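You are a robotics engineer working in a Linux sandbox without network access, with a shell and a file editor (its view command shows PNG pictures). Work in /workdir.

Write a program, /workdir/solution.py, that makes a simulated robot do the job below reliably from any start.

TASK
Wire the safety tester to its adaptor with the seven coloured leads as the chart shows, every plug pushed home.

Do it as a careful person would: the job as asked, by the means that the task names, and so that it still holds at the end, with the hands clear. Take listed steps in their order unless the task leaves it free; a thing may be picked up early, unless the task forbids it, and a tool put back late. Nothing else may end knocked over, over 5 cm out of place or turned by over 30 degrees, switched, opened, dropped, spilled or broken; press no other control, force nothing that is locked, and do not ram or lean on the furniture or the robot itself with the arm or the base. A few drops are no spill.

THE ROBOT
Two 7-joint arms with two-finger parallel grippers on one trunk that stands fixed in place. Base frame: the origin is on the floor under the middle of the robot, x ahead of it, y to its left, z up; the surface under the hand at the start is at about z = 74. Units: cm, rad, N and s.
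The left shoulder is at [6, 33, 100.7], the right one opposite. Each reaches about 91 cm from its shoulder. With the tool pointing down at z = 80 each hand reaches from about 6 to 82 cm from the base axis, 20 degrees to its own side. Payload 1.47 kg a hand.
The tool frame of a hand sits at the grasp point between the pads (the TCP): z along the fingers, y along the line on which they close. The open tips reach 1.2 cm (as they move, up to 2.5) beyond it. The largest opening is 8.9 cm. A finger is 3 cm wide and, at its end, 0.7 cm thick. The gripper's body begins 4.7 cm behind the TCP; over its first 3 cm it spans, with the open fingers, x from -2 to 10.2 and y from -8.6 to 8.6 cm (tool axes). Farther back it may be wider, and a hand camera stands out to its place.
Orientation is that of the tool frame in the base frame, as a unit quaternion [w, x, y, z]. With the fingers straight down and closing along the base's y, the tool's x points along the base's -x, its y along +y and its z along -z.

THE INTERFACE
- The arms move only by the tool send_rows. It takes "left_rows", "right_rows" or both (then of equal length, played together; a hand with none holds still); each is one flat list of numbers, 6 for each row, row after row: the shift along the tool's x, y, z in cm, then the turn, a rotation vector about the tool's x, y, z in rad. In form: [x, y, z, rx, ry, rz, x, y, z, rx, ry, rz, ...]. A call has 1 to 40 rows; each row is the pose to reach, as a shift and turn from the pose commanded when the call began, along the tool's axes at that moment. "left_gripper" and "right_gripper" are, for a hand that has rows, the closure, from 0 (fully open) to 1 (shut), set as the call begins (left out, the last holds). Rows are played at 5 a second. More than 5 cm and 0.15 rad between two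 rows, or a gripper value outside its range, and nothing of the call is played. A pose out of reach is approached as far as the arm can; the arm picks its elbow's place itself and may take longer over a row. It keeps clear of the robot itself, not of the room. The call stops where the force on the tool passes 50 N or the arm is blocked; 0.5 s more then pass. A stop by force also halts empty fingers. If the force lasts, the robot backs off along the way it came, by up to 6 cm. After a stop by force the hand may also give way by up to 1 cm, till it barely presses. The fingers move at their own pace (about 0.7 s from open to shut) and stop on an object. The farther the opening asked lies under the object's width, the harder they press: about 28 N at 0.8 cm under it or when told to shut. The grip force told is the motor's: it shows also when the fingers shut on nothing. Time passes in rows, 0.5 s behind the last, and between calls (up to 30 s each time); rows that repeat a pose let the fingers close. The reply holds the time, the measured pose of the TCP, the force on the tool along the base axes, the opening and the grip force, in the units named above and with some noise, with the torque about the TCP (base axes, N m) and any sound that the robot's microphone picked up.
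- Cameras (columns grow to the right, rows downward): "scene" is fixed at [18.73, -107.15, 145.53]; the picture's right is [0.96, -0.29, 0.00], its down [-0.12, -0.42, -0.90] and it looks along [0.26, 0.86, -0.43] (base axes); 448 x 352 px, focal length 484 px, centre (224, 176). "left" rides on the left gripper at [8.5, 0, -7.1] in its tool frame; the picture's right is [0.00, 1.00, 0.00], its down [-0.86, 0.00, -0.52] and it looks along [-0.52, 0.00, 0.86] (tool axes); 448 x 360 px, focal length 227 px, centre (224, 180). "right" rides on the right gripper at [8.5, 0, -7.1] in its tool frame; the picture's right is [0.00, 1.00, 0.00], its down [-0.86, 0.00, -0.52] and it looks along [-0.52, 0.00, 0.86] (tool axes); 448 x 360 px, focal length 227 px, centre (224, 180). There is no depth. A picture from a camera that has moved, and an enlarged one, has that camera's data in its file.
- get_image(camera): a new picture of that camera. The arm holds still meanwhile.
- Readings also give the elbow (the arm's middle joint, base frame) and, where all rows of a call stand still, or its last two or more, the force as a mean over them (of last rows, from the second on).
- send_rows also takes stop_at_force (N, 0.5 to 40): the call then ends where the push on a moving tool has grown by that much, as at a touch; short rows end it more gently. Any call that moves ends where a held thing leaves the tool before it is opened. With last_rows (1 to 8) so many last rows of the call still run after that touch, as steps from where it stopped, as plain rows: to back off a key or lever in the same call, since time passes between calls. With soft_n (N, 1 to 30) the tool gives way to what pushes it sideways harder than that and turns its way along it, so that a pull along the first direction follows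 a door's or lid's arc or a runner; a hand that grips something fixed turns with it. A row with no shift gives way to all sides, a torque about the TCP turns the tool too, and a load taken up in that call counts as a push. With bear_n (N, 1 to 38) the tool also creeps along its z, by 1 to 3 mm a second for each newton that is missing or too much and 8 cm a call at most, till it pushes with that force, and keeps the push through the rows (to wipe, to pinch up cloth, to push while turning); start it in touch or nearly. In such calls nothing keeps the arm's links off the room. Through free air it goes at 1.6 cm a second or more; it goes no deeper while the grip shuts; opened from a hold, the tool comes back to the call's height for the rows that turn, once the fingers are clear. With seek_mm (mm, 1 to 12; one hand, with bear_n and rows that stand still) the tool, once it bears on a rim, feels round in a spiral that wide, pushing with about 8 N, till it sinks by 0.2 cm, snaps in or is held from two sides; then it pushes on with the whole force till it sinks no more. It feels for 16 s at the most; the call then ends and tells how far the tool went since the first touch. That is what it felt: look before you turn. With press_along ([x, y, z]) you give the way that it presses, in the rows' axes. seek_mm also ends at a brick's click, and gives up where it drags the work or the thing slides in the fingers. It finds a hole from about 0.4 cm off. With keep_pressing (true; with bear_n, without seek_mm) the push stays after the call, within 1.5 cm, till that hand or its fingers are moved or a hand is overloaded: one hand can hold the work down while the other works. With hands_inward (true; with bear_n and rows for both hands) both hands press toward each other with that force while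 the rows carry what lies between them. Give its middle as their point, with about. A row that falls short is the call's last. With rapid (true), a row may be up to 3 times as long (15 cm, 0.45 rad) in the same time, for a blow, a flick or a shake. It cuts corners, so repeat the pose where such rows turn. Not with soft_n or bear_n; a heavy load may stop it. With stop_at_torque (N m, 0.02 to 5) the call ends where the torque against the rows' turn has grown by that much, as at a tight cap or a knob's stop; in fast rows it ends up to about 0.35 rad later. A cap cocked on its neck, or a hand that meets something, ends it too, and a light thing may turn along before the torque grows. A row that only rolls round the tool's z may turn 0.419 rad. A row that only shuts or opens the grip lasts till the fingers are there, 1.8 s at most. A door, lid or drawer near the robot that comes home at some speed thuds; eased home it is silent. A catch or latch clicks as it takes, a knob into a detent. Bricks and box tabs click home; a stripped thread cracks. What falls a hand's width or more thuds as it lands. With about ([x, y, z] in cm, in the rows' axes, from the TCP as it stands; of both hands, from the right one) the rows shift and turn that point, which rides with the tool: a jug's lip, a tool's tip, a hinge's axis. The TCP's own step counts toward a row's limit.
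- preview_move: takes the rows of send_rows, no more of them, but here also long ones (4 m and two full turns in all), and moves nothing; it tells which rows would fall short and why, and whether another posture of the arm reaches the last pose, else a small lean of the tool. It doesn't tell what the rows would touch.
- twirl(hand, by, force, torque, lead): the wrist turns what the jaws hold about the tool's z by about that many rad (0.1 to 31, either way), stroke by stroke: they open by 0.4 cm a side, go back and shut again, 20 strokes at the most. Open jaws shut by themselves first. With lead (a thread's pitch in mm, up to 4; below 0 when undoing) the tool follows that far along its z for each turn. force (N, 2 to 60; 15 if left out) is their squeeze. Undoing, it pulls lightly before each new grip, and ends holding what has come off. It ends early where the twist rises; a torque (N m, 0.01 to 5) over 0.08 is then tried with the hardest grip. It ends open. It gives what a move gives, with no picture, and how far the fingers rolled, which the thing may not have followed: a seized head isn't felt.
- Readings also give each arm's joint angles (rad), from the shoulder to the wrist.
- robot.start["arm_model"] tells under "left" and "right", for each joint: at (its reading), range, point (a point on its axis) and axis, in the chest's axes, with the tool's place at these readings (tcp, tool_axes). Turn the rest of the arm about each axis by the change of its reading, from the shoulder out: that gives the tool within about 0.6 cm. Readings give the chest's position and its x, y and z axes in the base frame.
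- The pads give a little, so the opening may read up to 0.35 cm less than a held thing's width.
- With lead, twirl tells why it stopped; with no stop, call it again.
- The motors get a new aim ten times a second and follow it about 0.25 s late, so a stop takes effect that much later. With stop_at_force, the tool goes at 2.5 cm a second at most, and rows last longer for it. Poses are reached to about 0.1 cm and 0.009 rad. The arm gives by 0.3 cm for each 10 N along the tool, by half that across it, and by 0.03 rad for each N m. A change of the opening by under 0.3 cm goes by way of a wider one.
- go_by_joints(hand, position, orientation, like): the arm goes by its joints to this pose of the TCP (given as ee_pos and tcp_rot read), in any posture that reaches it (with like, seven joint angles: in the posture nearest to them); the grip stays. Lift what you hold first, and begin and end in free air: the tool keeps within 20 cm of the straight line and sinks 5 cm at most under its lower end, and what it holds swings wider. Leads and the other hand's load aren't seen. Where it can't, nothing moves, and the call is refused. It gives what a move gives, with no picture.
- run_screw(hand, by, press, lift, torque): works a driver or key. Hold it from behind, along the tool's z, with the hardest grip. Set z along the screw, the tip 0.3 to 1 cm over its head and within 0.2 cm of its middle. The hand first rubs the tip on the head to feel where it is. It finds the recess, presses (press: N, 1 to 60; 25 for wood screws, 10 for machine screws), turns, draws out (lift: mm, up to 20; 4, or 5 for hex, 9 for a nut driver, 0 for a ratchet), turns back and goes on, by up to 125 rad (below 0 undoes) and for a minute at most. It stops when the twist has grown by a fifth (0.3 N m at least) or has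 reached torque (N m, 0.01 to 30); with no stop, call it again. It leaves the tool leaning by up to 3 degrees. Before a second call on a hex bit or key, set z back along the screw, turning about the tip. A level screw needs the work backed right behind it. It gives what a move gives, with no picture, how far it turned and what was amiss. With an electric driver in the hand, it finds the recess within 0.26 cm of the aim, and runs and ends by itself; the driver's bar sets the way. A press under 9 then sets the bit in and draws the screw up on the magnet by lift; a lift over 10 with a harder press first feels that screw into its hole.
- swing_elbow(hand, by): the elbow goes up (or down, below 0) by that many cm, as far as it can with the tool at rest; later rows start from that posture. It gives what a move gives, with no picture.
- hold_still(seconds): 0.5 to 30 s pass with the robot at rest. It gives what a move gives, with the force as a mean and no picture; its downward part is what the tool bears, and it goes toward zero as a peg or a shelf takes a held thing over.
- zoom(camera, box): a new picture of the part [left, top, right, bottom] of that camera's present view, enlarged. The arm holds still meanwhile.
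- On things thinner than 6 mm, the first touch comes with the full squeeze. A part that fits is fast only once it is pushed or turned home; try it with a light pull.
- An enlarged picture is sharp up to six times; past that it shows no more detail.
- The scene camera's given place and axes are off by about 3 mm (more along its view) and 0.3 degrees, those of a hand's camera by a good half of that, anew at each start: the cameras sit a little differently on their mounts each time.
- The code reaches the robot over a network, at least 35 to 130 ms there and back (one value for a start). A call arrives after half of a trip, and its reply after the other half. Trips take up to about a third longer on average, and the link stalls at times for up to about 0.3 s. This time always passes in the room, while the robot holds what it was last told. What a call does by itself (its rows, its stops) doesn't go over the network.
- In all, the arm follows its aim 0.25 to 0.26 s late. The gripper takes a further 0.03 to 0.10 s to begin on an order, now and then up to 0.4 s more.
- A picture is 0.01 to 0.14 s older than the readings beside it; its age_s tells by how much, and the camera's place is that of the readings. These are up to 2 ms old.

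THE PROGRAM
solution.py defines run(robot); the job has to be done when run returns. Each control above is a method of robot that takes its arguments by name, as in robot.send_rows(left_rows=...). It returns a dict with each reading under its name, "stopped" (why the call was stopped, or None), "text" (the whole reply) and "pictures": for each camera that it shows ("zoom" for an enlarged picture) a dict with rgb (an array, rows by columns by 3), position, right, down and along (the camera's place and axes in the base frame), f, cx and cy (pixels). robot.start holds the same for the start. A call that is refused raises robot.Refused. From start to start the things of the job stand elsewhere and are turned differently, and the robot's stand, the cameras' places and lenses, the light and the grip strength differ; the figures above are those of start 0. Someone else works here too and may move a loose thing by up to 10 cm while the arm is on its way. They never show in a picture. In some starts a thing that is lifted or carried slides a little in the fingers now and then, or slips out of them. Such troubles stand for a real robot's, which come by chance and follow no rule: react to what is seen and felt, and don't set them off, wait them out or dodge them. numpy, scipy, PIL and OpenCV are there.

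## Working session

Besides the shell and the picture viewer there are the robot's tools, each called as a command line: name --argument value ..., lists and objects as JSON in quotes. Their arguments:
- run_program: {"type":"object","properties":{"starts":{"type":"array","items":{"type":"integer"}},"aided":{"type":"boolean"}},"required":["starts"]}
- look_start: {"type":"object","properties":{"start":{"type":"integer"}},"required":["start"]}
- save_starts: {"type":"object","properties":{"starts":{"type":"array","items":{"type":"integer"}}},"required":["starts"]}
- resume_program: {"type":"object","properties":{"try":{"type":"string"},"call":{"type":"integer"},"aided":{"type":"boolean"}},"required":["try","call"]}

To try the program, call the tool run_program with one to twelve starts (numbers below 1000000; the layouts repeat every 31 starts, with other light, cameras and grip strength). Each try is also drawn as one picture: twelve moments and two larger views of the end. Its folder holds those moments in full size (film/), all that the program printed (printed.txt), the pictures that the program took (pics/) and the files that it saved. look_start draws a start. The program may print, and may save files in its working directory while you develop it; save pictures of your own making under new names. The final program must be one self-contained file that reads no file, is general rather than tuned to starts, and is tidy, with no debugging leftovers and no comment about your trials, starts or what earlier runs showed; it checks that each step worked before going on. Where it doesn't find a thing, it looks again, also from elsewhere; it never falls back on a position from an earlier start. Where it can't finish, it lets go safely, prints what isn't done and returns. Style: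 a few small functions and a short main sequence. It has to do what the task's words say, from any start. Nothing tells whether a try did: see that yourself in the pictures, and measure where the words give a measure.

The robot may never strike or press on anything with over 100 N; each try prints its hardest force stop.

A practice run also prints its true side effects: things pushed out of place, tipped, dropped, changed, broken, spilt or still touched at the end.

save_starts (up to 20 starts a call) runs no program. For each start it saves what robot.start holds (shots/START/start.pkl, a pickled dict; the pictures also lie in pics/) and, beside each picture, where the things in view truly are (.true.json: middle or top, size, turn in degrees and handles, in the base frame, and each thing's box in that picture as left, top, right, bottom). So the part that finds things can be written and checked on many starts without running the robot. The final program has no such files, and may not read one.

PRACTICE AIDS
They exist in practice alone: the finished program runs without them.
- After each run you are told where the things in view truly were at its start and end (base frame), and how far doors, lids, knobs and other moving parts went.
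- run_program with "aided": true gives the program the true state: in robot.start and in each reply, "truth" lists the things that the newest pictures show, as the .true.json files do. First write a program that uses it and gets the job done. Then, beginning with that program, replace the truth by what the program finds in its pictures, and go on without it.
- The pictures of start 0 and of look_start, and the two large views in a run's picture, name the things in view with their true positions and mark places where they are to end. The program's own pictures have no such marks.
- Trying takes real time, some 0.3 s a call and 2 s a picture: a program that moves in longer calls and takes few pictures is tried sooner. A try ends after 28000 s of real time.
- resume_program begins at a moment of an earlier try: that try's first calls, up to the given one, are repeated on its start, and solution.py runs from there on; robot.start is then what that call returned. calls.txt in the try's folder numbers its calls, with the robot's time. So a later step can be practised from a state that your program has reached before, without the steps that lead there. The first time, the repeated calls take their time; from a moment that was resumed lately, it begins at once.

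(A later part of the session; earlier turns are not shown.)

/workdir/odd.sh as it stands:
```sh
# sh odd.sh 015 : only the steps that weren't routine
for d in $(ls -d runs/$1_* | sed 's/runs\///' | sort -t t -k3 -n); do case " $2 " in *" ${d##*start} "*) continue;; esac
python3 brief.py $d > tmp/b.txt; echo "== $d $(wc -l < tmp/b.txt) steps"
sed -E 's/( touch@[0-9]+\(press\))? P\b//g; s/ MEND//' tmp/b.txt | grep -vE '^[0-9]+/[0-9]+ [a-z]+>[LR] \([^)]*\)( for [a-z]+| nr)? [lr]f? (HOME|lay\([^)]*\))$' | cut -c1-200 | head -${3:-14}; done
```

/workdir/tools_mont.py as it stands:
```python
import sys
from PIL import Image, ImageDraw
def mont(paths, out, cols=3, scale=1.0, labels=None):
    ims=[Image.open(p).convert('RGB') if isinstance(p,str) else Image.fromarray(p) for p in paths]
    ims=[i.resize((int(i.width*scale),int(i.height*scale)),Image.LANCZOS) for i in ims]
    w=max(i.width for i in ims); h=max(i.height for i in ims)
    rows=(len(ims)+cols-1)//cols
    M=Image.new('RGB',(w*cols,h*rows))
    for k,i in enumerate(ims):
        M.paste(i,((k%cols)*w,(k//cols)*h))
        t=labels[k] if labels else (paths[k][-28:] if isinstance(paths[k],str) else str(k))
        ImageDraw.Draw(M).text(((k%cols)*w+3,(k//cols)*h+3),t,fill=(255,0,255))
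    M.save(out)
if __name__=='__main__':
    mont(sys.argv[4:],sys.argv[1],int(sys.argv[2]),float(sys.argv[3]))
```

run_program --starts '[2,14,18,20,22,23,24,26,27,29,30,50]'

```text
start 2: the program ran to its end; ended at 1060 s after 611 calls; force stops 0; side effects: none; picture: runs/022_start2/film.png
truly, at the start (base frame, cm): brown test lead middle [39.0, -8.3, 74.3]; brown test plug middle [52.0, -6.7, 74.6], turned -102.0 degrees; brown test plug middle [52.6, -13.3, 74.6], turned -98.0 degrees; blue test lead middle [43.0, -41.5, 74.2]; blue test plug middle [56.3, -44.2, 74.6], turned -111.0 degrees; blue test plug middle [54.3, -49.0, 74.6], turned -113.0 degrees; green test lead middle [54.1, 15.3, 74.3]; green test plug middle [64.1, 24.4, 74.6], turned -59.0 degrees; green test plug middle [66.8, 20.0, 74.6], turned -58.0 degrees; red test lead middle [45.9, -37.2, 74.4]; red test plug middle [55.9, -28.0, 74.6], turned -58.0 degrees; red test plug middle [58.7, -32.4, 74.6], turned -60.0 degrees; black test lead middle [45.1, 14.7, 74.3]; black test plug middle [58.5, 17.1, 74.6], turned -88.0 degrees; black test plug middle [58.5, 12.0, 74.6], turned -91.0 degrees; yellow test lead middle [45.8, -11.6, 74.2]
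truly, at the end (base frame, cm): brown test lead middle [53.0, -4.8, 75.9]; brown test plug middle [63.6, 10.4, 78.5], turned -89.0 degrees; brown test plug middle [63.6, -19.2, 78.5], turned -89.0 degrees; blue test lead middle [51.3, -4.0, 76.6]; blue test plug middle [63.6, 7.6, 78.5], turned -90.0 degrees; blue test plug middle [63.6, -13.6, 78.5], turned -90.0 degrees; green test lead middle [55.1, -10.6, 77.6]; green test plug middle [63.6, -24.8, 78.5], turned 91.0 degrees; green test plug middle [63.6, 4.8, 78.5], turned 91.0 degrees; red test lead middle [51.1, -8.3, 76.0]; red test plug middle [63.6, 2.0, 78.5], turned -90.0 degrees; red test plug middle [63.6, -16.4, 78.5], turned -90.0 degrees; black test lead middle [54.3, -16.2, 76.3]; black test plug middle [63.6, -0.8, 78.5], turned -89.0 degrees; black test plug middle [63.6, -30.4, 78.5], turned -91.0 degrees; yellow test lead middle [51.2, -11.8, 75.7]
All fourteen plugs are home.

start 14: the program ran to its end; ended at 1115 s after 629 calls; force stops 0; side effects: none; picture: runs/022_start14/film.png
truly, at the start (base frame, cm): brown test lead middle [40.6, 3.6, 74.2]; brown test plug middle [54.2, 3.2, 74.6], turned -103.0 degrees; brown test plug middle [53.0, -1.9, 74.6], turned -103.0 degrees; blue test lead middle [43.9, -32.9, 74.2]; blue test plug middle [57.4, -34.3, 74.6], turned -107.0 degrees; blue test plug middle [55.9, -39.3, 74.6], turned -107.0 degrees; green test lead middle [39.3, 14.6, 74.3]; green test plug middle [51.0, 21.8, 74.6], turned -69.0 degrees; green test plug middle [52.6, 16.9, 74.6], turned -75.0 degrees; red test lead middle [40.9, -16.5, 74.4]; red test plug middle [53.4, -22.0, 74.6], turned -126.0 degrees; red test plug middle [50.4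, -26.2, 74.6], turned -126.0 degrees; black test lead middle [48.1, 35.5, 74.2]; black test plug middle [61.0, 31.0, 74.6], turned -120.0 degrees; black test plug middle [58.4, 26.5, 74.6], turned -120.0 degrees; yellow test lead middle [46.0, -11.9, 74.2]
truly, at the end (base frame, cm): brown test lead middle [52.9, 5.5, 75.7]; brown test plug middle [63.6, 20.4, 78.5], turned -90.0 degrees; brown test plug middle [63.6, -9.2, 78.5], turned -90.0 degrees; blue test lead middle [51.3, 6.7, 76.1]; blue test plug middle [63.6, 17.6, 78.5], turned -90.0 degrees; blue test plug middle [63.6, -3.6, 78.5], turned -90.0 degrees; green test lead middle [55.7, -1.0, 77.0]; green test plug middle [63.6, -14.8, 78.5], turned -90.0 degrees; green test plug middle [63.6, 14.8, 78.5], turned -89.0 degrees; red test lead middle [51.0, 2.0, 76.1]; red test plug middle [63.6, 12.0, 78.5], turned -89.0 degrees; red test plug middle [63.6, -6.4, 78.5], turned -90.0 degrees; black test lead middle [52.8, -5.7, 76.5]; black test plug middle [63.6, 9.1, 78.5], turned -89.0 degrees; black test plug middle [63.6, -20.4, 78.5], turned -90.0 degrees; yellow test lead middle [51.2, -3.9, 75.8]
All fourteen plugs are home.

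start 18: the program ran to its end; ended at 1877 s after 1462 calls; force stops 0; side effects: none; picture: runs/022_start18/film.png
truly, at the start (base frame, cm): brown test lead middle [45.2, -4.7, 74.3]; brown test plug middle [58.9, -4.3, 74.6], turned -97.0 degrees; brown test plug middle [58.0, -9.1, 74.6], turned -100.0 degrees; blue test lead middle [62.7, -34.3, 74.2]; blue test plug middle [75.7, -38.5, 74.6], turned -119.0 degrees; blue test plug middle [73.1, -43.1, 74.6], turned -119.0 degrees; green test lead middle [48.5, 10.5, 74.2]; green test plug middle [58.8, 19.4, 74.6], turned -59.0 degrees; green test plug middle [61.4, 14.9, 74.6], turned -62.0 degrees; red test lead middle [35.9, -13.5, 74.0]; red test plug middle [49.1, -10.3, 74.6], turned -87.0 degrees; red test plug middle [49.3, -15.5, 74.6], turned -87.0 degrees; black test lead middle [54.5, 24.4, 74.2]; black test plug middle [67.3, 28.8, 74.6], turned -82.0 degrees; black test plug middle [68.1, 23.7, 74.6], turned -82.0 degrees; yellow test lead middle [44.0, -14.6, 74.3]
truly, at the end (base frame, cm): brown test lead middle [57.8, 0.8, 75.8]; brown test plug middle [68.6, 15.4, 78.5], turned -89.0 degrees; brown test plug middle [68.6, -14.2, 78.5], turned -90.0 degrees; blue test lead middle [56.3, 1.4, 76.5]; blue test plug middle [68.6, 12.6, 78.5], turned -79.0 degrees; blue test plug middle [68.6, -8.6, 78.5], turned -90.0 degrees; green test lead middle [57.7, -5.3, 76.0]; green test plug middle [68.6, 9.7, 78.5], turned -89.0 degrees; green test plug middle [68.6, -19.8, 78.5], turned -90.0 degrees; red test lead middle [48.8, 14.2, 74.9]; red test plug middle [52.8, 0.2, 74.7], turned 160.0 degrees; red test plug middle [53.4, 4.8, 75.4], turned -162.0 degrees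; black test lead middle [57.7, -10.5, 76.2]; black test plug middle [68.6, 4.2, 78.5], turned -90.0 degrees; black test plug middle [68.6, -25.4, 78.5], turned -90.0 degrees; yellow test lead middle [58.7, -2.0, 76.5]
Not plugged in: red at the tester, red at the adaptor

start 20: the program ran to its end; ended at 1095 s after 657 calls; force stops 0; side effects: none; picture: runs/022_start20/film.png
truly, at the start (base frame, cm): brown test lead middle [34.5, -4.0, 74.2]; brown test plug middle [47.7, -6.8, 74.6], turned -112.0 degrees; brown test plug middle [45.8, -11.6, 74.6], turned -113.0 degrees; blue test lead middle [43.1, -35.6, 74.3]; blue test plug middle [55.3, -41.8, 74.6], turned -128.0 degrees; blue test plug middle [52.1, -45.9, 74.6], turned -126.0 degrees; green test lead middle [34.8, 16.1, 74.3]; green test plug middle [48.0, 12.9, 74.6], turned -114.0 degrees; green test plug middle [45.9, 8.1, 74.6], turned -116.0 degrees; red test lead middle [41.9, -35.7, 74.4]; red test plug middle [54.8, -30.8, 74.6], turned -82.0 degrees; red test plug middle [55.5, -36.0, 74.6], turned -81.0 degrees; black test lead middle [34.2, 23.5, 74.2]; black test plug middle [47.7, 22.2, 74.6], turned -105.0 degrees; black test plug middle [46.2, 17.3, 74.6], turned -109.0 degrees; yellow test lead middle [43.1, -16.0, 74.2]
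truly, at the end (base frame, cm): brown test lead middle [47.8, -4.3, 75.8]; brown test plug middle [58.6, 10.4, 78.5], turned -90.0 degrees; brown test plug middle [58.6, -19.2, 78.5], turned -89.0 degrees; blue test lead middle [48.2, -3.6, 77.5]; blue test plug middle [58.6, 7.6, 78.5], turned 120.0 degrees; blue test plug middle [58.6, -13.6, 78.5], turned -91.0 degrees; green test lead middle [47.7, -10.4, 76.3]; green test plug middle [58.6, 4.8, 78.5], turned -90.0 degrees; green test plug middle [58.6, -24.8, 78.5], turned -90.0 degrees; red test lead middle [47.4, -3.5, 75.9]; red test plug middle [58.6, 2.0, 78.5], turned -90.0 degrees; red test plug middle [58.6, -16.4, 78.5], turned -90.0 degrees; black test lead middle [47.6, -15.5, 76.7]; black test plug middle [58.6, -0.8, 78.5], turned -90.0 degrees; black test plug middle [58.6, -30.4, 78.5], turned -90.0 degrees; yellow test lead middle [47.6, -15.0, 75.9]
All fourteen plugs are home.

start 22: the program ran to its end; ended at 950 s after 587 calls; force stops 0; side effects: none; picture: runs/022_start22/film.png
truly, at the start (base frame, cm): brown test lead middle [41.4, -6.4, 74.4]; brown test plug middle [55.5, -5.4, 74.6], turned -98.0 degrees; brown test plug middle [54.0, -9.8, 74.6], turned -92.0 degrees; blue test lead middle [54.3, -52.0, 74.2]; blue test plug middle [66.5, -45.8, 74.6], turned -74.0 degrees; blue test plug middle [67.9, -50.8, 74.6], turned -74.0 degrees; green test lead middle [45.2, 11.1, 74.2]; green test plug middle [58.7, 12.5, 74.6], turned -95.0 degrees; green test plug middle [58.3, 7.3, 74.6], turned -95.0 degrees; red test lead middle [45.4, -38.5, 74.2]; red test plug middle [56.2, -30.2, 74.6], turned -63.0 degrees; red test plug middle [58.5, -34.8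, 74.6], turned -63.0 degrees; black test lead middle [51.6, 22.6, 74.2]; black test plug middle [64.7, 26.3, 74.6], turned -85.0 degrees; black test plug middle [65.1, 21.1, 74.6], turned -85.0 degrees; yellow test lead middle [50.9, -14.3, 74.2]
truly, at the end (base frame, cm): brown test lead middle [58.1, -5.8, 75.9]; brown test plug middle [68.6, 10.4, 78.5], turned -90.0 degrees; brown test plug middle [68.6, -19.2, 78.5], turned -91.0 degrees; blue test lead middle [56.2, -3.2, 76.3]; blue test plug middle [68.6, 7.5, 78.5], turned -89.0 degrees; blue test plug middle [68.6, -13.6, 78.5], turned -90.0 degrees; green test lead middle [57.6, -9.9, 76.6]; green test plug middle [68.6, 4.7, 78.5], turned -89.0 degrees; green test plug middle [68.6, -24.8, 78.5], turned -89.0 degrees; red test lead middle [55.9, -7.3, 76.3]; red test plug middle [68.6, 2.0, 78.5], turned -90.0 degrees; red test plug middle [68.6, -16.4, 78.5], turned -89.0 degrees; black test lead middle [57.5, -15.5, 76.6]; black test plug middle [68.6, -0.9, 78.5], turned -89.0 degrees; black test plug middle [68.6, -30.4, 78.5], turned -91.0 degrees; yellow test lead middle [56.5, -14.8, 75.8]
All fourteen plugs are home.

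start 23: the program ran to its end; ended at 986 s after 591 calls; force stops 0; side effects: none; picture: runs/022_start23/film.png
truly, at the start (base frame, cm): brown test lead middle [33.1, 0.3, 74.3]; brown test plug middle [45.8, 7.4, 74.6], turned -69.0 degrees; brown test plug middle [45.6, 1.8, 74.6], turned -65.0 degrees; blue test lead middle [47.8, -26.1, 74.2]; blue test plug middle [61.3, -27.9, 74.6], turned -109.0 degrees; blue test plug middle [59.6, -32.8, 74.6], turned -109.0 degrees; green test lead middle [39.8, 18.3, 74.3]; green test plug middle [49.6, 27.6, 74.6], turned -62.0 degrees; green test plug middle [52.5, 23.3, 74.6], turned -58.0 degrees; red test lead middle [27.9, -16.3, 74.1]; red test plug middle [40.7, -11.8, 74.6], turned -82.0 degrees; red test plug middle [41.5, -16.9, 74.6], turned -82.0 degrees; black test lead middle [34.6, 43.5, 74.2]; black test plug middle [48.1, 41.5, 74.6], turned -109.0 degrees; black test plug middle [46.4, 36.6, 74.6], turned -109.0 degrees; yellow test lead middle [36.5, -7.2, 74.2]
truly, at the end (base frame, cm): brown test lead middle [47.9, 10.4, 75.7]; brown test plug middle [58.6, 25.4, 78.5], turned -90.0 degrees; brown test plug middle [58.6, -4.2, 78.5], turned -90.0 degrees; blue test lead middle [46.3, 11.4, 76.4]; blue test plug middle [58.6, 22.6, 78.5], turned -90.0 degrees; blue test plug middle [58.6, 1.4, 78.5], turned -90.0 degrees; green test lead middle [49.9, 5.0, 76.9]; green test plug middle [58.6, 19.8, 78.5], turned -90.0 degrees; green test plug middle [58.6, -9.8, 78.5], turned -51.0 degrees; red test lead middle [46.0, 7.9, 76.2]; red test plug middle [58.6, 17.0, 78.5], turned -89.0 degrees; red test plug middle [58.6, -1.4, 78.5], turned -89.0 degrees; black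 test lead middle [47.6, -0.1, 76.5]; black test plug middle [58.6, 14.2, 78.5], turned -90.0 degrees; black test plug middle [58.6, -15.4, 78.5], turned -90.0 degrees; yellow test lead middle [45.9, 2.2, 76.2]
All fourteen plugs are home.

start 24: the program ran to its end; ended at 898 s after 535 calls; force stops 0; side effects: none; picture: runs/022_start24/film.png
truly, at the start (base frame, cm): brown test lead middle [35.4, 8.6, 74.3]; brown test plug middle [48.7, 10.7, 74.6], turned -100.0 degrees; brown test plug middle [48.7, 5.4, 74.6], turned -92.0 degrees; blue test lead middle [45.2, -30.0, 74.2]; blue test plug middle [58.7, -31.2, 74.6], turned -106.0 degrees; blue test plug middle [57.3, -36.2, 74.6], turned -106.0 degrees; green test lead middle [51.0, 29.9, 74.2]; green test plug middle [63.8, 34.8, 74.6], turned -80.0 degrees; green test plug middle [64.5, 29.6, 74.6], turned -82.0 degrees; red test lead middle [34.5, -26.1, 74.3]; red test plug middle [45.6, -18.2, 74.6], turned -66.0 degrees; red test plug middle [47.8, -23.0, 74.6], turned -66.0 degrees; black test lead middle [42.3, 23.4, 74.3]; black test plug middle [55.4, 25.5, 74.6], turned -91.0 degrees; black test plug middle [55.8, 20.6, 74.6], turned -92.0 degrees; yellow test lead middle [44.4, -6.8, 74.2]
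truly, at the end (base frame, cm): brown test lead middle [53.6, 4.2, 76.7]; brown test plug middle [63.6, -9.2, 78.5], turned 90.0 degrees; brown test plug middle [63.6, 20.4, 78.5], turned -89.0 degrees; blue test lead middle [51.2, 6.6, 76.4]; blue test plug middle [63.6, 17.6, 78.5], turned -90.0 degrees; blue test plug middle [63.6, -3.6, 78.5], turned -90.0 degrees; green test lead middle [52.7, 0.0, 76.3]; green test plug middle [63.6, 14.8, 78.5], turned -89.0 degrees; green test plug middle [63.6, -14.8, 78.5], turned -89.0 degrees; red test lead middle [50.9, 2.9, 76.4]; red test plug middle [63.6, 12.0, 78.5], turned -90.0 degrees; red test plug middle [63.6, -6.4, 78.5], turned -90.0 degrees; black test lead middle [52.6, -5.3, 76.2]; black test plug middle [63.6, 9.1, 78.5], turned -89.0 degrees; black test plug middle [63.6, -20.4, 78.5], turned -89.0 degrees; yellow test lead middle [51.0, -2.3, 76.4]
All fourteen plugs are home.

start 26: the program ran to its end; ended at 944 s after 563 calls; force stops 0; side effects: none; picture: runs/022_start26/film.png
truly, at the start (base frame, cm): brown test lead middle [41.1, -17.4, 74.2]; brown test plug middle [51.4, -9.1, 74.6], turned -60.0 degrees; brown test plug middle [54.3, -13.4, 74.6], turned -70.0 degrees; blue test lead middle [52.4, -41.3, 74.4]; blue test plug middle [66.1, -44.2, 74.6], turned -128.0 degrees; blue test plug middle [62.9, -48.3, 74.6], turned -128.0 degrees; green test lead middle [40.6, 12.3, 74.2]; green test plug middle [54.2, 13.2, 74.6], turned -97.0 degrees; green test plug middle [53.5, 8.1, 74.6], turned -97.0 degrees; red test lead middle [41.9, -38.6, 74.2]; red test plug middle [52.3, -29.9, 74.6], turned -61.0 degrees; red test plug middle [54.9, -34.4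, 74.6], turned -61.0 degrees; black test lead middle [45.1, 26.5, 74.2]; black test plug middle [58.7, 27.1, 74.6], turned -98.0 degrees; black test plug middle [57.9, 22.0, 74.6], turned -98.0 degrees; yellow test lead middle [37.4, -20.9, 74.4]
truly, at the end (base frame, cm): brown test lead middle [47.7, -4.3, 75.9]; brown test plug middle [58.6, 10.4, 78.5], turned -90.0 degrees; brown test plug middle [58.6, -19.2, 78.5], turned -90.0 degrees; blue test lead middle [46.5, -4.6, 76.4]; blue test plug middle [58.6, 7.6, 78.5], turned -90.0 degrees; blue test plug middle [58.6, -13.6, 78.5], turned -90.0 degrees; green test lead middle [47.5, -10.0, 76.5]; green test plug middle [58.6, 4.7, 78.5], turned -89.0 degrees; green test plug middle [58.6, -24.8, 78.5], turned -89.0 degrees; red test lead middle [46.0, -7.1, 75.9]; red test plug middle [58.6, 2.0, 78.5], turned -89.0 degrees; red test plug middle [58.6, -16.4, 78.5], turned -90.0 degrees; black test lead middle [47.5, -15.6, 76.6]; black test plug middle [58.6, -0.9, 78.5], turned -89.0 degrees; black test plug middle [58.6, -30.4, 78.5], turned -90.0 degrees; yellow test lead middle [46.1, -12.5, 75.9]
All fourteen plugs are home.

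start 27: the program ran to its end; ended at 961 s after 593 calls; force stops 0; side effects: none; picture: runs/022_start27/film.png
truly, at the start (base frame, cm): brown test lead middle [48.6, 7.1, 74.2]; brown test plug middle [61.3, 2.2, 74.6], turned -122.0 degrees; brown test plug middle [58.5, -2.2, 74.6], turned -122.0 degrees; blue test lead middle [50.6, -28.9, 74.2]; blue test plug middle [64.2, -29.2, 74.6], turned -102.0 degrees; blue test plug middle [63.1, -34.3, 74.6], turned -102.0 degrees; green test lead middle [51.4, 24.7, 74.2]; green test plug middle [65.0, 24.8, 74.6], turned -101.0 degrees; green test plug middle [64.1, 19.7, 74.6], turned -101.0 degrees; red test lead middle [43.1, -15.1, 74.3]; red test plug middle [55.6, -20.0, 74.6], turned -117.0 degrees; red test plug middle [53.3, -24.5, 74.6], turned -124.0 degrees; black test lead middle [48.8, 35.4, 74.2]; black test plug middle [61.9, 38.9, 74.6], turned -86.0 degrees; black test plug middle [62.3, 33.8, 74.6], turned -86.0 degrees; yellow test lead middle [48.7, -9.9, 74.3]
truly, at the end (base frame, cm): brown test lead middle [57.7, 5.7, 76.0]; brown test plug middle [68.6, 20.4, 78.5], turned -90.0 degrees; brown test plug middle [68.6, -9.2, 78.5], turned -90.0 degrees; blue test lead middle [56.3, 6.6, 76.3]; blue test plug middle [68.6, 17.5, 78.5], turned -89.0 degrees; blue test plug middle [68.6, -3.6, 78.5], turned -91.0 degrees; green test lead middle [57.6, 0.1, 76.4]; green test plug middle [68.6, 14.8, 78.5], turned -90.0 degrees; green test plug middle [68.6, -14.8, 78.5], turned -91.0 degrees; red test lead middle [55.9, 2.5, 76.2]; red test plug middle [68.6, 12.0, 78.5], turned -89.0 degrees; red test plug middle [68.6, -6.4, 78.5], turned -90.0 degrees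; black test lead middle [57.6, -5.4, 76.6]; black test plug middle [68.6, 9.2, 78.5], turned -90.0 degrees; black test plug middle [68.6, -20.4, 78.5], turned -90.0 degrees; yellow test lead middle [56.2, -1.9, 75.8]
All fourteen plugs are home.

start 29: the program ran to its end; ended at 997 s after 622 calls; force stops 0; side effects: none; picture: runs/022_start29/film.png
truly, at the start (base frame, cm): brown test lead middle [39.4, 6.7, 74.2]; brown test plug middle [52.3, 2.5, 74.6], turned -119.0 degrees; brown test plug middle [49.8, -2.0, 74.6], turned -119.0 degrees; blue test lead middle [55.1, -31.1, 74.2]; blue test plug middle [68.7, -31.2, 74.6], turned -102.0 degrees; blue test plug middle [67.6, -36.3, 74.6], turned -102.0 degrees; green test lead middle [42.9, 25.0, 74.3]; green test plug middle [56.5, 26.5, 74.6], turned -95.0 degrees; green test plug middle [56.0, 21.3, 74.6], turned -95.0 degrees; red test lead middle [35.1, -15.6, 74.2]; red test plug middle [48.2, -11.8, 74.6], turned -85.0 degrees; red test plug middle [48.7, -17.0, 74.6], turned -85.0 degrees; black test lead middle [51.2, 30.5, 74.2]; black test plug middle [63.0, 37.2, 74.6], turned -71.0 degrees; black test plug middle [64.7, 32.3, 74.6], turned -71.0 degrees; yellow test lead middle [46.8, -8.9, 74.3]
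truly, at the end (base frame, cm): brown test lead middle [52.8, 5.7, 75.9]; brown test plug middle [63.6, 20.4, 78.5], turned -90.0 degrees; brown test plug middle [63.6, -9.2, 78.5], turned -89.0 degrees; blue test lead middle [51.3, 6.5, 76.1]; blue test plug middle [63.6, 17.6, 78.5], turned -90.0 degrees; blue test plug middle [63.6, -3.6, 78.5], turned -90.0 degrees; green test lead middle [52.7, 0.0, 76.2]; green test plug middle [63.6, 14.8, 78.5], turned -89.0 degrees; green test plug middle [63.6, -14.8, 78.5], turned -89.0 degrees; red test lead middle [51.8, -0.1, 76.6]; red test plug middle [63.6, 12.0, 78.5], turned 148.0 degrees; red test plug middle [63.6, -6.4, 78.5], turned -90.0 degrees; black test lead middle [52.6, -5.3, 76.3]; black test plug middle [63.6, 9.2, 78.5], turned -90.0 degrees; black test plug middle [63.6, -20.4, 78.5], turned -90.0 degrees; yellow test lead middle [51.2, -2.4, 75.7]
All fourteen plugs are home.

start 30: the program ran to its end; ended at 1064 s after 618 calls; force stops 0; side effects: none; picture: runs/022_start30/film.png
truly, at the start (base frame, cm): brown test lead middle [42.4, -14.4, 74.2]; brown test plug middle [54.3, -7.9, 74.6], turned -72.0 degrees; brown test plug middle [55.9, -12.8, 74.6], turned -72.0 degrees; blue test lead middle [48.8, -49.6, 74.2]; blue test plug middle [57.5, -39.1, 74.6], turned -50.0 degrees; blue test plug middle [60.8, -43.1, 74.6], turned -50.0 degrees; green test lead middle [44.8, 5.4, 74.3]; green test plug middle [56.9, 13.0, 74.6], turned -67.0 degrees; green test plug middle [57.4, 7.9, 74.6], turned -69.0 degrees; red test lead middle [35.4, -26.2, 74.3]; red test plug middle [48.2, -27.1, 74.6], turned -96.0 degrees; red test plug middle [48.4, -31.8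, 74.6], turned -103.0 degrees; black test lead middle [48.3, 19.7, 74.2]; black test plug middle [60.4, 25.9, 74.6], turned -74.0 degrees; black test plug middle [61.9, 20.9, 74.6], turned -74.0 degrees; yellow test lead middle [44.3, -26.8, 74.3]
truly, at the end (base frame, cm): brown test lead middle [53.0, -4.1, 75.7]; brown test plug middle [63.6, 10.4, 78.5], turned -90.0 degrees; brown test plug middle [63.6, -19.2, 78.5], turned -90.0 degrees; blue test lead middle [51.3, -3.4, 76.1]; blue test plug middle [63.6, 7.6, 78.5], turned -90.0 degrees; blue test plug middle [63.6, -13.6, 78.5], turned -90.0 degrees; green test lead middle [53.5, -9.7, 76.7]; green test plug middle [63.6, 4.8, 78.5], turned -88.0 degrees; green test plug middle [63.6, -24.9, 78.5], turned 94.0 degrees; red test lead middle [55.5, -11.6, 76.0]; red test plug middle [63.6, 2.0, 78.5], turned -90.0 degrees; red test plug middle [63.6, -16.4, 78.5], turned -90.0 degrees; black test lead middle [52.7, -15.5, 76.3]; black test plug middle [63.6, -0.8, 78.5], turned -90.0 degrees; black test plug middle [63.6, -30.4, 78.5], turned -90.0 degrees; yellow test lead middle [55.8, -11.9, 76.8]
All fourteen plugs are home.

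start 50: the program did not end by itself; ended at 118 s after 86 calls; force stops 0; side effects: the physics blew up; iron stand is still touched; clamp ring is still touched; clamp ring is still touched; picture: runs/022_start50/film.png
truly, at the start (base frame, cm): brown test lead middle [46.5, 0.2, 74.2]; brown test plug middle [59.3, 4.8, 74.6], turned -81.0 degrees; brown test plug middle [60.1, -0.4, 74.6], turned -81.0 degrees; blue test lead middle [47.6, -32.1, 74.2]; blue test plug middle [60.8, -28.8, 74.6], turned -87.0 degrees; blue test plug middle [61.1, -34.0, 74.6], turned -87.0 degrees; green test lead middle [43.4, 25.6, 74.3]; green test plug middle [56.9, 26.8, 74.6], turned -93.0 degrees; green test plug middle [56.5, 21.6, 74.6], turned -96.0 degrees; red test lead middle [44.3, -15.0, 74.2]; red test plug middle [57.3, -19.1, 74.6], turned -118.0 degrees; red test plug middle [54.8, -23.7, 74.6], turned -118.0 degrees; black test lead middle [40.7, 28.2, 74.3]; black test plug middle [51.9, 35.9, 74.6], turned -66.0 degrees; black test plug middle [53.8, 31.2, 74.6], turned -69.0 degrees; yellow test lead middle [45.4, -2.4, 74.2]
```

```bash
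cd /workdir && sh odd.sh 022 "18" 12; python3 brief.py 022_start18 | cut -c1-170
```

```text
== 022_start2 27 steps
18/329 bla>R (40,-6 -0.7) r g1.66 HOME
19/348 gre>R (52,12 1.6) nr l T lay(38,-13 -0.7)
20/366 gre>R (40,-13 -0.3) r T noseek(-0.7,-0.1,-0.3) touch@377(insert) touch@380(press) HOME
21/387 gre>L (54,6 1.0) l T touch@397(carry) LOST g1.20 touch@398(carry) touch@399(carry) lay(46,7 1.3)FAILED
22/406 gre>L (54,6 0.9) l T touch@415(take)
23/422 gre>L (51,5 1.4) l T HOME
26/478 blu>L (38,-11 1.2) l HOME touch@590(close_on)
== 022_start14 30 steps
10/182 whi>R (54,24 0.8) nr l CROWDED draw[8] touch@189(close_on) g0.22 tow(37,-2)
11/199 whi>L (53,32 1.3) l noseek(-0.6,-0.2,0.2) SLIP@212 HOME touch@216(let_go) HOOK touch@218(let_go) HOOK touch@219(let_go)
13/244 gre>R (49,21 1.3) nr l CROWDED draw[8] g0.31 tow(36,-11)
20/369 bla>R (58,27 -0.5) nr nohand draw[8] g0.29 tow(51,30)
21/382 bla>R (55,28 -0.4) nr lf movedNone
22/391 bla>R (55,28 -0.4) nr lf movedNone
23/400 bla>R (55,28 -0.4) nr lf draw[8] g0.26 tow(36,11)
== 022_start20 31 steps
8/147 yel>L (48,-22 -1.1) r g1.59
12/211 red>R (56,-35 -0.7) nohand draw[8] g0.68 notow e1.0
13/224 red>R (55,-36 -0.7) nohand draw[8] notow e1.0
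14/237 red>R (56,-35 -0.6) nohand draw[8] g0.27 tow(38,-6)
15/251 red>R (50,-28 -0.8) r noseek(-0.2,-0.2,-0.1) HOME touch@267(let_go) HOOK touch@268(let_go) touch@269(let_go) HOOK touch@271(let_go) HOOK touch@272(let_go)
19/326 whi>L (38,21 1.2) l noseek(-0.1,-0.3,0.2) HOME
29/506 blu>L (34,-4 0.3) l g1.68 noseek(-0.2,-0.1,-0.1) lay(34,-0 0.5)
30/532 blu>L (34,2 0.8) l HOME g1.32
== 022_start22 26 steps
14/266 gre>L (57,19 0.2) l touch@271(close_on) HOME
25/458 blu>L (44,-12 1.7) l HOME touch@476(close_on)
== 022_start23 27 steps
4/80 whi>L (55,16 -0.0) for bro nohand draw[8] g0.28 tow(47,16)
== 022_start24 24 steps
6/114 bro>L (48,6 -0.0) l T HOME
7/130 bro>R (50,-0 -0.7) r T HOME
11/201 gre>R (64,30 0.2) nr nohand draw[8] g0.30 tow(56,29)
== 022_start26 27 steps
10/174 red>L (52,-30 0.5) nohand draw[8] g0.27 tow(45,-34)
13/221 red>R (55,-33 -1.0) nohand draw[8] touch@225(close_on) g0.26 tow(46,-19)
15/252 whi>R (44,12 0.7) nr l touch@257(close_on) lay(33,-16 -0.7)
== 022_start27 27 steps
9/166 yel>R (58,-23 -0.7) r CROWDED draw[8] g0.29 tow(55,5)
12/219 whi>R (54,23 0.6) nr l touch@224(close_on) lay(42,-2 -0.4)
== 022_start29 28 steps
27/488 blu>L (39,-1 0.7) l HOME touch@576(close_on)
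== 022_start30 32 steps
4/75 yel>R (58,-25 0.4) for bro nohand draw[8] g0.29 tow(50,-28)
12/204 red>R (62,-1 -2.3) nohand T draw[8] none
13/209 red>R (62,-1 -2.4) nohand T draw[8] notow e0.0
14/218 red>R (63,1 -2.0) nohand T draw[0] none
15/223 FAR red>R (51,-0 1.6) l T draw[8] touch@237(close_on) g0.20 touch@240(draw_out) tow(40,-8) touch@242(let_go) HOOK touch@244(let_go) HOOK touch@246(let_go) HOOK
16/252 red>R (56,-3 0.0) r T moved
17/259 red>R (56,-3 0.0) r T moved
18/266 red>R (56,-3 0.0) r T draw[8] g0.30 touch@273(draw_out) tow(39,-14) touch@275(let_go) HOOK touch@277(let_go) HOOK
19/284 red>R (52,-6 0.2) r T noseek(-1.1,0.1,0.2) touch@297(press) HOME
25/390 gre>R (39,-17 -0.5) r noseek(-0.4,-0.1,-0.2) touch@406(press) HOME
31/497 blu>L (39,-12 1.5) l HOME touch@576(close_on)
== 022_start50 5 steps
4/81 yel>R (57,-10 -0.4) for bro r g7.72
0/14 red>R (49,-16 0.1) for bro r lay(45,-25 -0.6)
1/31 red>L (49,-11 0.1) for bro r lay(46,-19 -0.5)
2/47 yel>R (56,-19 -0.2) for bro r lay(49,-29 -1.0)
3/64 yel>L (58,-14 -0.3) for bro r lay(51,-23 -1.0)
4/80 bla>R (68,24 0.2) for bro nohand draw[8] g0.29 tow(60,22)
5/93 gre>L (59,19 0.5) for bro l lay(53,23 1.0)
6/109 gre>R (61,15 0.5) for bro l lay(56,18 0.8)
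7/125 whi>L (56,5 0.2) for bro l lay(47,15 1.1)
8/141 whi>R (56,2 0.2) for bro l lay(49,10 0.8)
9/158 bro>L (59,-4 -0.1) l HOME
10/177 bro>R (58,-9 -0.3) r HOME
11/195 whi>R (55,5 0.5) nr l T lay(51,-13 -0.4)
12/211 whi>L (48,16 0.9) r T HOME
13/229 whi>R (53,-14 -0.4) r T HOME
14/247 gre>R (58,19 0.8) nr l lay(43,-9 -0.4)
15/264 gre>L (53,23 1.1) l HOME
16/283 gre>R (45,-9 -1.2) r HOME
17/301 bla>R (64,22 0.2) nr l lay(46,3 -0.4)
18/317 bla>L (67,29 0.2) l HOME
19/334 bla>R (47,2 -1.0) r HOME
20/353 yel>L (52,-24 -0.9) r CROWDED draw[8] g0.19 tow(44,3)
21/369 yel>L (46,-6 -1.6) r lay(42,-5 -0.7)
22/385 yel>L (43,-5 -0.9) l HOME
23/404 yel>R (49,-27 -1.1) r HOME
24/423 red>L (48,-20 -2.0) r CROWDED draw[8] touch@430(close_on) g0.26 touch@433(draw_out) tow(43,23)
25/440 red>R (53,0 -1.9) nr r T COVERED CROWDED draw[8] none
26/447 red>R (53,0 -1.9) nr r T COVERED CROWDED draw[8] none
27/454 red>R (53,0 -1.9) nr r T draw[8] none
28/459 FAR red>R (54,5 1.6) l T moved
29/476 FAR red>L (46,20 0.6) l T draw[8] notow e0.0
30/495 FAR red>R (54,5 1.6) l T moved
31/512 FAR red>L (46,20 0.6) l T draw[8] notow e0.0
32/531 FAR red>R (54,5 1.6) l T draw[8] notow e0.0
33/550 blu>L (75,-39 -0.6) nr r lay(42,-7 0.4)
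34/567 blu>R (64,-35 -0.5) r HOME
35/586 blu>L (43,-6 0.6) l HOME
36/604 FAR red>L (46,20 0.7) l T draw[8] notow e0.0
37/623 FAR red>L (46,20 0.5) l T draw[8] notow e0.0
38/642 FAR red>L (46,20 0.6) l T draw[8] notow e0.0
39/661 FAR red>L (46,20 0.7) l T draw[8] notow e0.0
40/680 FAR red>L (46,20 0.6) l T draw[8] notow e0.0
41/699 FAR red>L (46,20 0.6) l T draw[8] notow e0.0
42/718 MEND FAR red>L (46,20 0.6) l T draw[8] notow e0.0
43/738 FAR red>L (46,20 0.6) l T draw[8] notow e0.0
44/757 FAR red>L (46,20 0.6) l T draw[8] notow e0.0
45/776 FAR red>L (46,20 0.6) l T draw[8] notow e0.0
46/795 FAR red>L (46,20 0.6) l T draw[8] notow e0.0
47/814 FAR red>L (46,20 0.6) l T draw[8] notow e0.0
48/833 FAR red>L (46,20 0.6) l T draw[8] notow e0.0
49/852 FAR red>L (46,20 0.6) l T draw[8] notow e0.0
50/871 FAR red>L (46,17 -2.2) l T draw[8] notow e0.0 MEND
51/893 FAR red>L (46,20 0.6) l T draw[8] notow e0.0
52/912 FAR red>L (46,17 -2.1) r T draw[8] notow e0.0
53/933 FAR red>L (46,20 0.7) l T draw[8] notow e0.0
54/952 FAR red>L (46,17 -2.3) l T draw[8] notow e0.0
55/973 FAR red>L (46,20 0.7) l T draw[8] notow e0.0
56/992 MEND FAR red>L (46,17 -2.1) r T draw[8] notow e0.0
57/1014 FAR red>L (46,20 0.6) l T draw[8] notow e0.0
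58/1033 FAR red>L (46,20 0.6) l T draw[8] notow e0.0
59/1052 FAR red>L (46,20 0.6) l T draw[8] notow e0.0
60/1071 FAR red>L (46,20 0.6) l T draw[8] notow e0.0
61/1090 FAR red>L (46,20 0.7) l T draw[8] notow e0.0
62/1109 FAR red>L (46,17 -2.2) l T draw[8] notow e0.0 MEND
63/1131 FAR red>L (46,17 -2.1) r T draw[8] notow e0.0
64/1152 FAR red>L (46,17 -2.1) r T draw[8] notow e0.0
65/1173 FAR red>L (46,20 0.6) l T draw[8] notow e0.0
66/1192 FAR red>L (46,20 0.6) l T draw[8] notow e0.0
67/1211 FAR red>L (46,20 0.6) l T draw[8] notow e0.0
68/1230 MEND FAR red>L (46,20 0.6) l T draw[8] notow e0.0
69/1250 FAR red>L (46,20 0.6) l T draw[8] notow e0.0
70/1269 FAR red>L (46,20 0.6) l T draw[8] notow e0.0
71/1288 FAR red>L (46,17 -2.1) r T draw[8] notow e0.0
72/1309 FAR red>L (46,20 0.6) l T draw[8] notow e0.0
73/1328 FAR red>L (46,20 0.6) l T draw[8] notow e0.0
74/1347 FAR red>L (46,17 -2.2) l T draw[8] notow e0.0 MEND
75/1369 FAR red>L (46,20 0.6) l T draw[8] notow e0.0
76/1388 FAR red>L (46,20 0.6) l T draw[8] notow e0.0
77/1407 FAR red>L (46,17 -2.2) l T draw[8] notow e0.0
78/1428 FAR red>L (46,20 0.6) l T draw[8] notow e0.0
79/1447 FAR red>L (46,20 0.6) l T draw[8] notow e0.0
```

```bash
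cd /workdir && python3 maps.py 022_start18 0,1,2,3,4,20,21,22,23,24,25,28
```

```text
80
```

View /workdir/tmp/a.png

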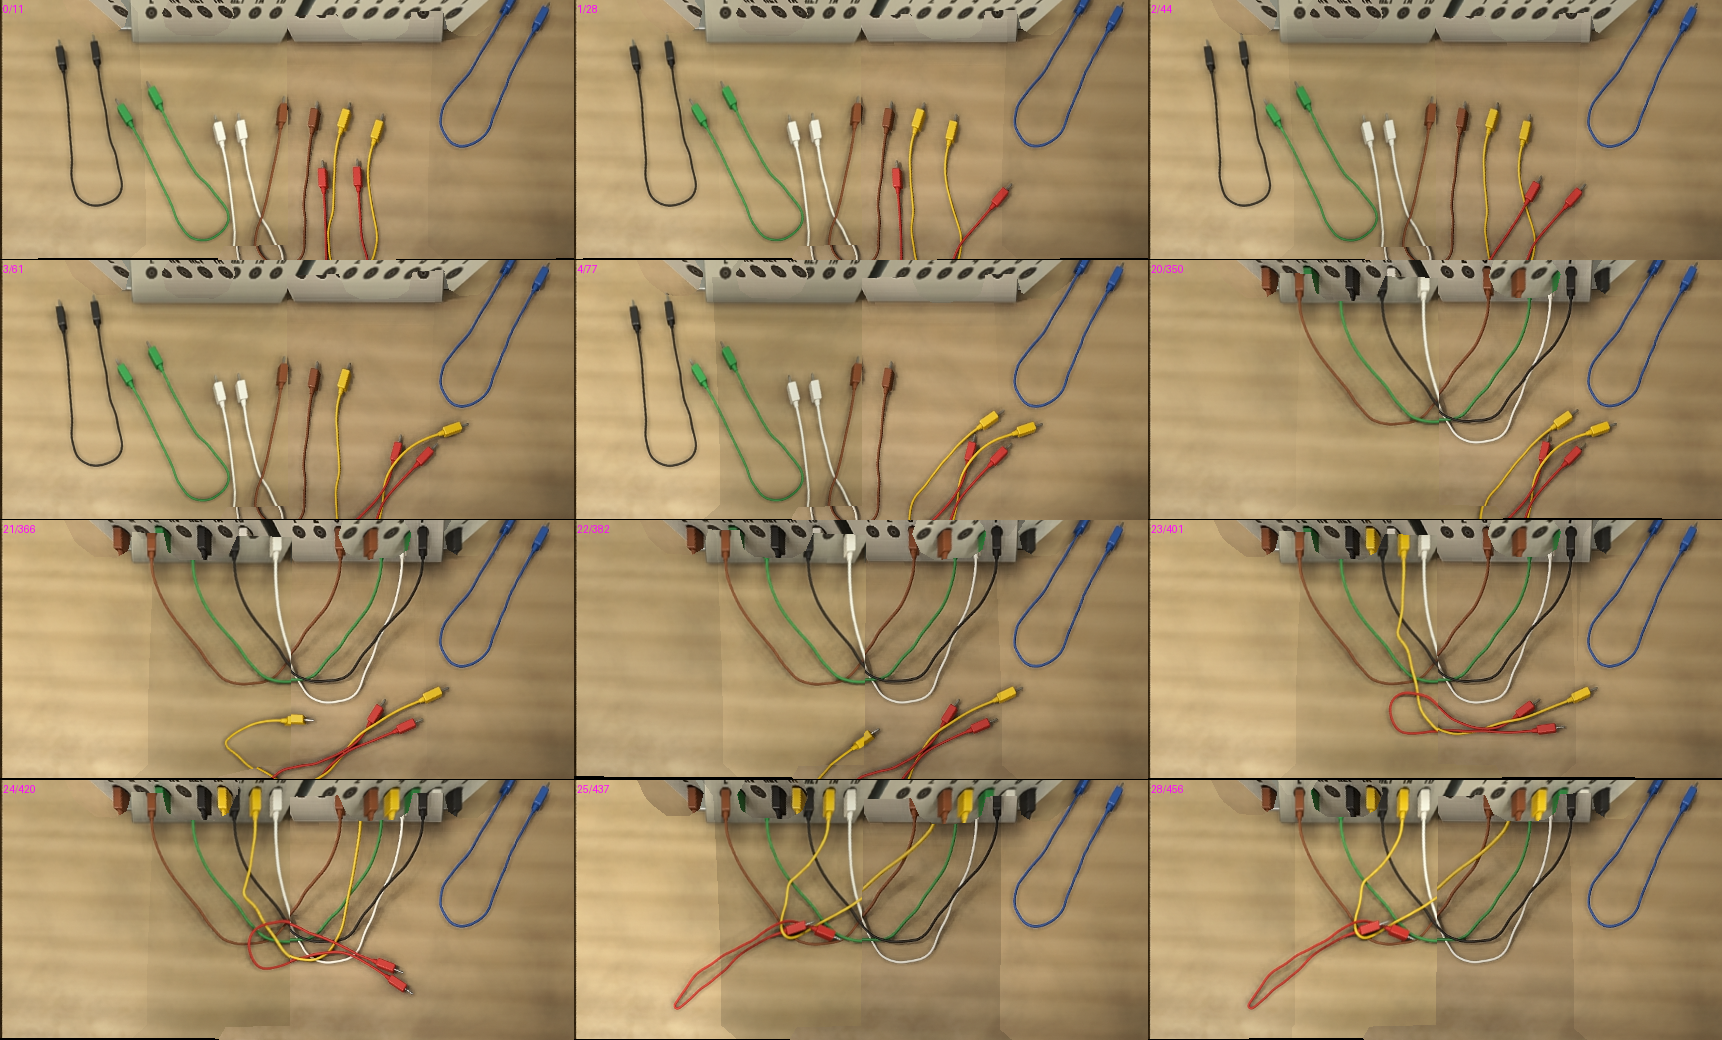

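```bash
cd /workdir && cat at.py; grep -n "moved" -B2 runs/022_start{14,18,30}/log.txt | grep -E "moved|zoom" | cut -c1-150
```

```text
"""python3 at.py BATCH start:call,call ... : the last picture at or before each call, with the finger footprints of the next close_on"""
import sys,re
from off import *
from tools_mont import mont
ims=[];lab=[]
for a in sys.argv[2:]:
    s,cs=a.split(':'); d='runs/%s_start%s'%(sys.argv[1],s); sh=shots(d); L=open(d+'/log.txt').read().split('\n')
    for c in map(int,cs.split(',')):
        p,m=[x for x in sh if x[1]['n']<=c][-1]; v=view(p); im=v.rgb.astype(np.uint8).copy()
        for l in L:
            if re.match(r'\d+ t',l) and m['n']<int(l.split()[0])<=m['n']+2 and "stop_at_force" in l and 'close_on' in l:
                g=re.search(r'[lr] \[([-\d.]+), ([-\d.]+), ([-\d.]+)\] y([-\d.]+)',l); x,y,z,yaw=map(float,g.groups())
                for sd in (1,-1):
                    q=np.array([x,y,74.4])+np.array([(-1.5,sd*1.2,0),(1.5,sd*1.2,0),(1.5,sd*1.9,0),(-1.5,sd*1.9,0)])@turned(yaw).T
                    cv2.polylines(im,[(v.project(q)).astype(np.int32)],True,(255,0,255),1)
                s+=' z%.1f'%z
        ims.append(im); lab.append('%s %d'%(s,m['n'])); s=s.split()[0]
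cols=3 if len(ims)<=6 else 4 if len(ims)<=12 else 5 if len(ims)<=20 else 6
mont(ims,'tmp/a.png',cols,min(1,1700/448/cols),lab)
runs/022_start14/log.txt-564-385 zoom {'camera': 'left', 'box': [112, 60, 336, 240]} complete>step>fetch>hover>inspect>ask
runs/022_start14/log.txt:565:   # moved None
runs/022_start14/log.txt-576-394 zoom {'camera': 'left', 'box': [112, 60, 336, 240]} complete>step>fetch>hover>inspect>ask
runs/022_start14/log.txt:577:   # moved None
runs/022_start18/log.txt-689-471 zoom {'camera': 'left', 'box': [112, 60, 336, 240]} complete>step>fetch>hover>inspect>ask
runs/022_start18/log.txt:690:   # moved (array([53.23,  5.38, 74.6 ]), np.float64(-1.298097245096173))
runs/022_start18/log.txt-734-507 zoom {'camera': 'left', 'box': [112, 60, 336, 240]} complete>step>fetch>hover>inspect>ask
runs/022_start18/log.txt:735:   # moved (array([53.26,  5.52, 74.6 ]), np.float64(-1.2980972450961694))
runs/022_start30/log.txt-374-254 zoom {'camera': 'right', 'box': [112, 60, 336, 240]} complete>step>fetch>hover>inspect>ask
runs/022_start30/log.txt:376:   # moved (array([56.  , -2.32, 74.6 ]), np.float64(2.348893571891068))
runs/022_start30/log.txt-386-261 zoom {'camera': 'right', 'box': [112, 60, 336, 240]} complete>step>fetch>hover>inspect>ask
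runs/022_start30/log.txt:388:   # moved (array([56.  , -2.26, 74.6 ]), np.float64(2.348893571891068))
```

```bash
cd /workdir && python3 at.py 022 14:187,385,248 18:356,426,444,471 30:254 27:170 20:214,227,240
```

```text
(no output)
```

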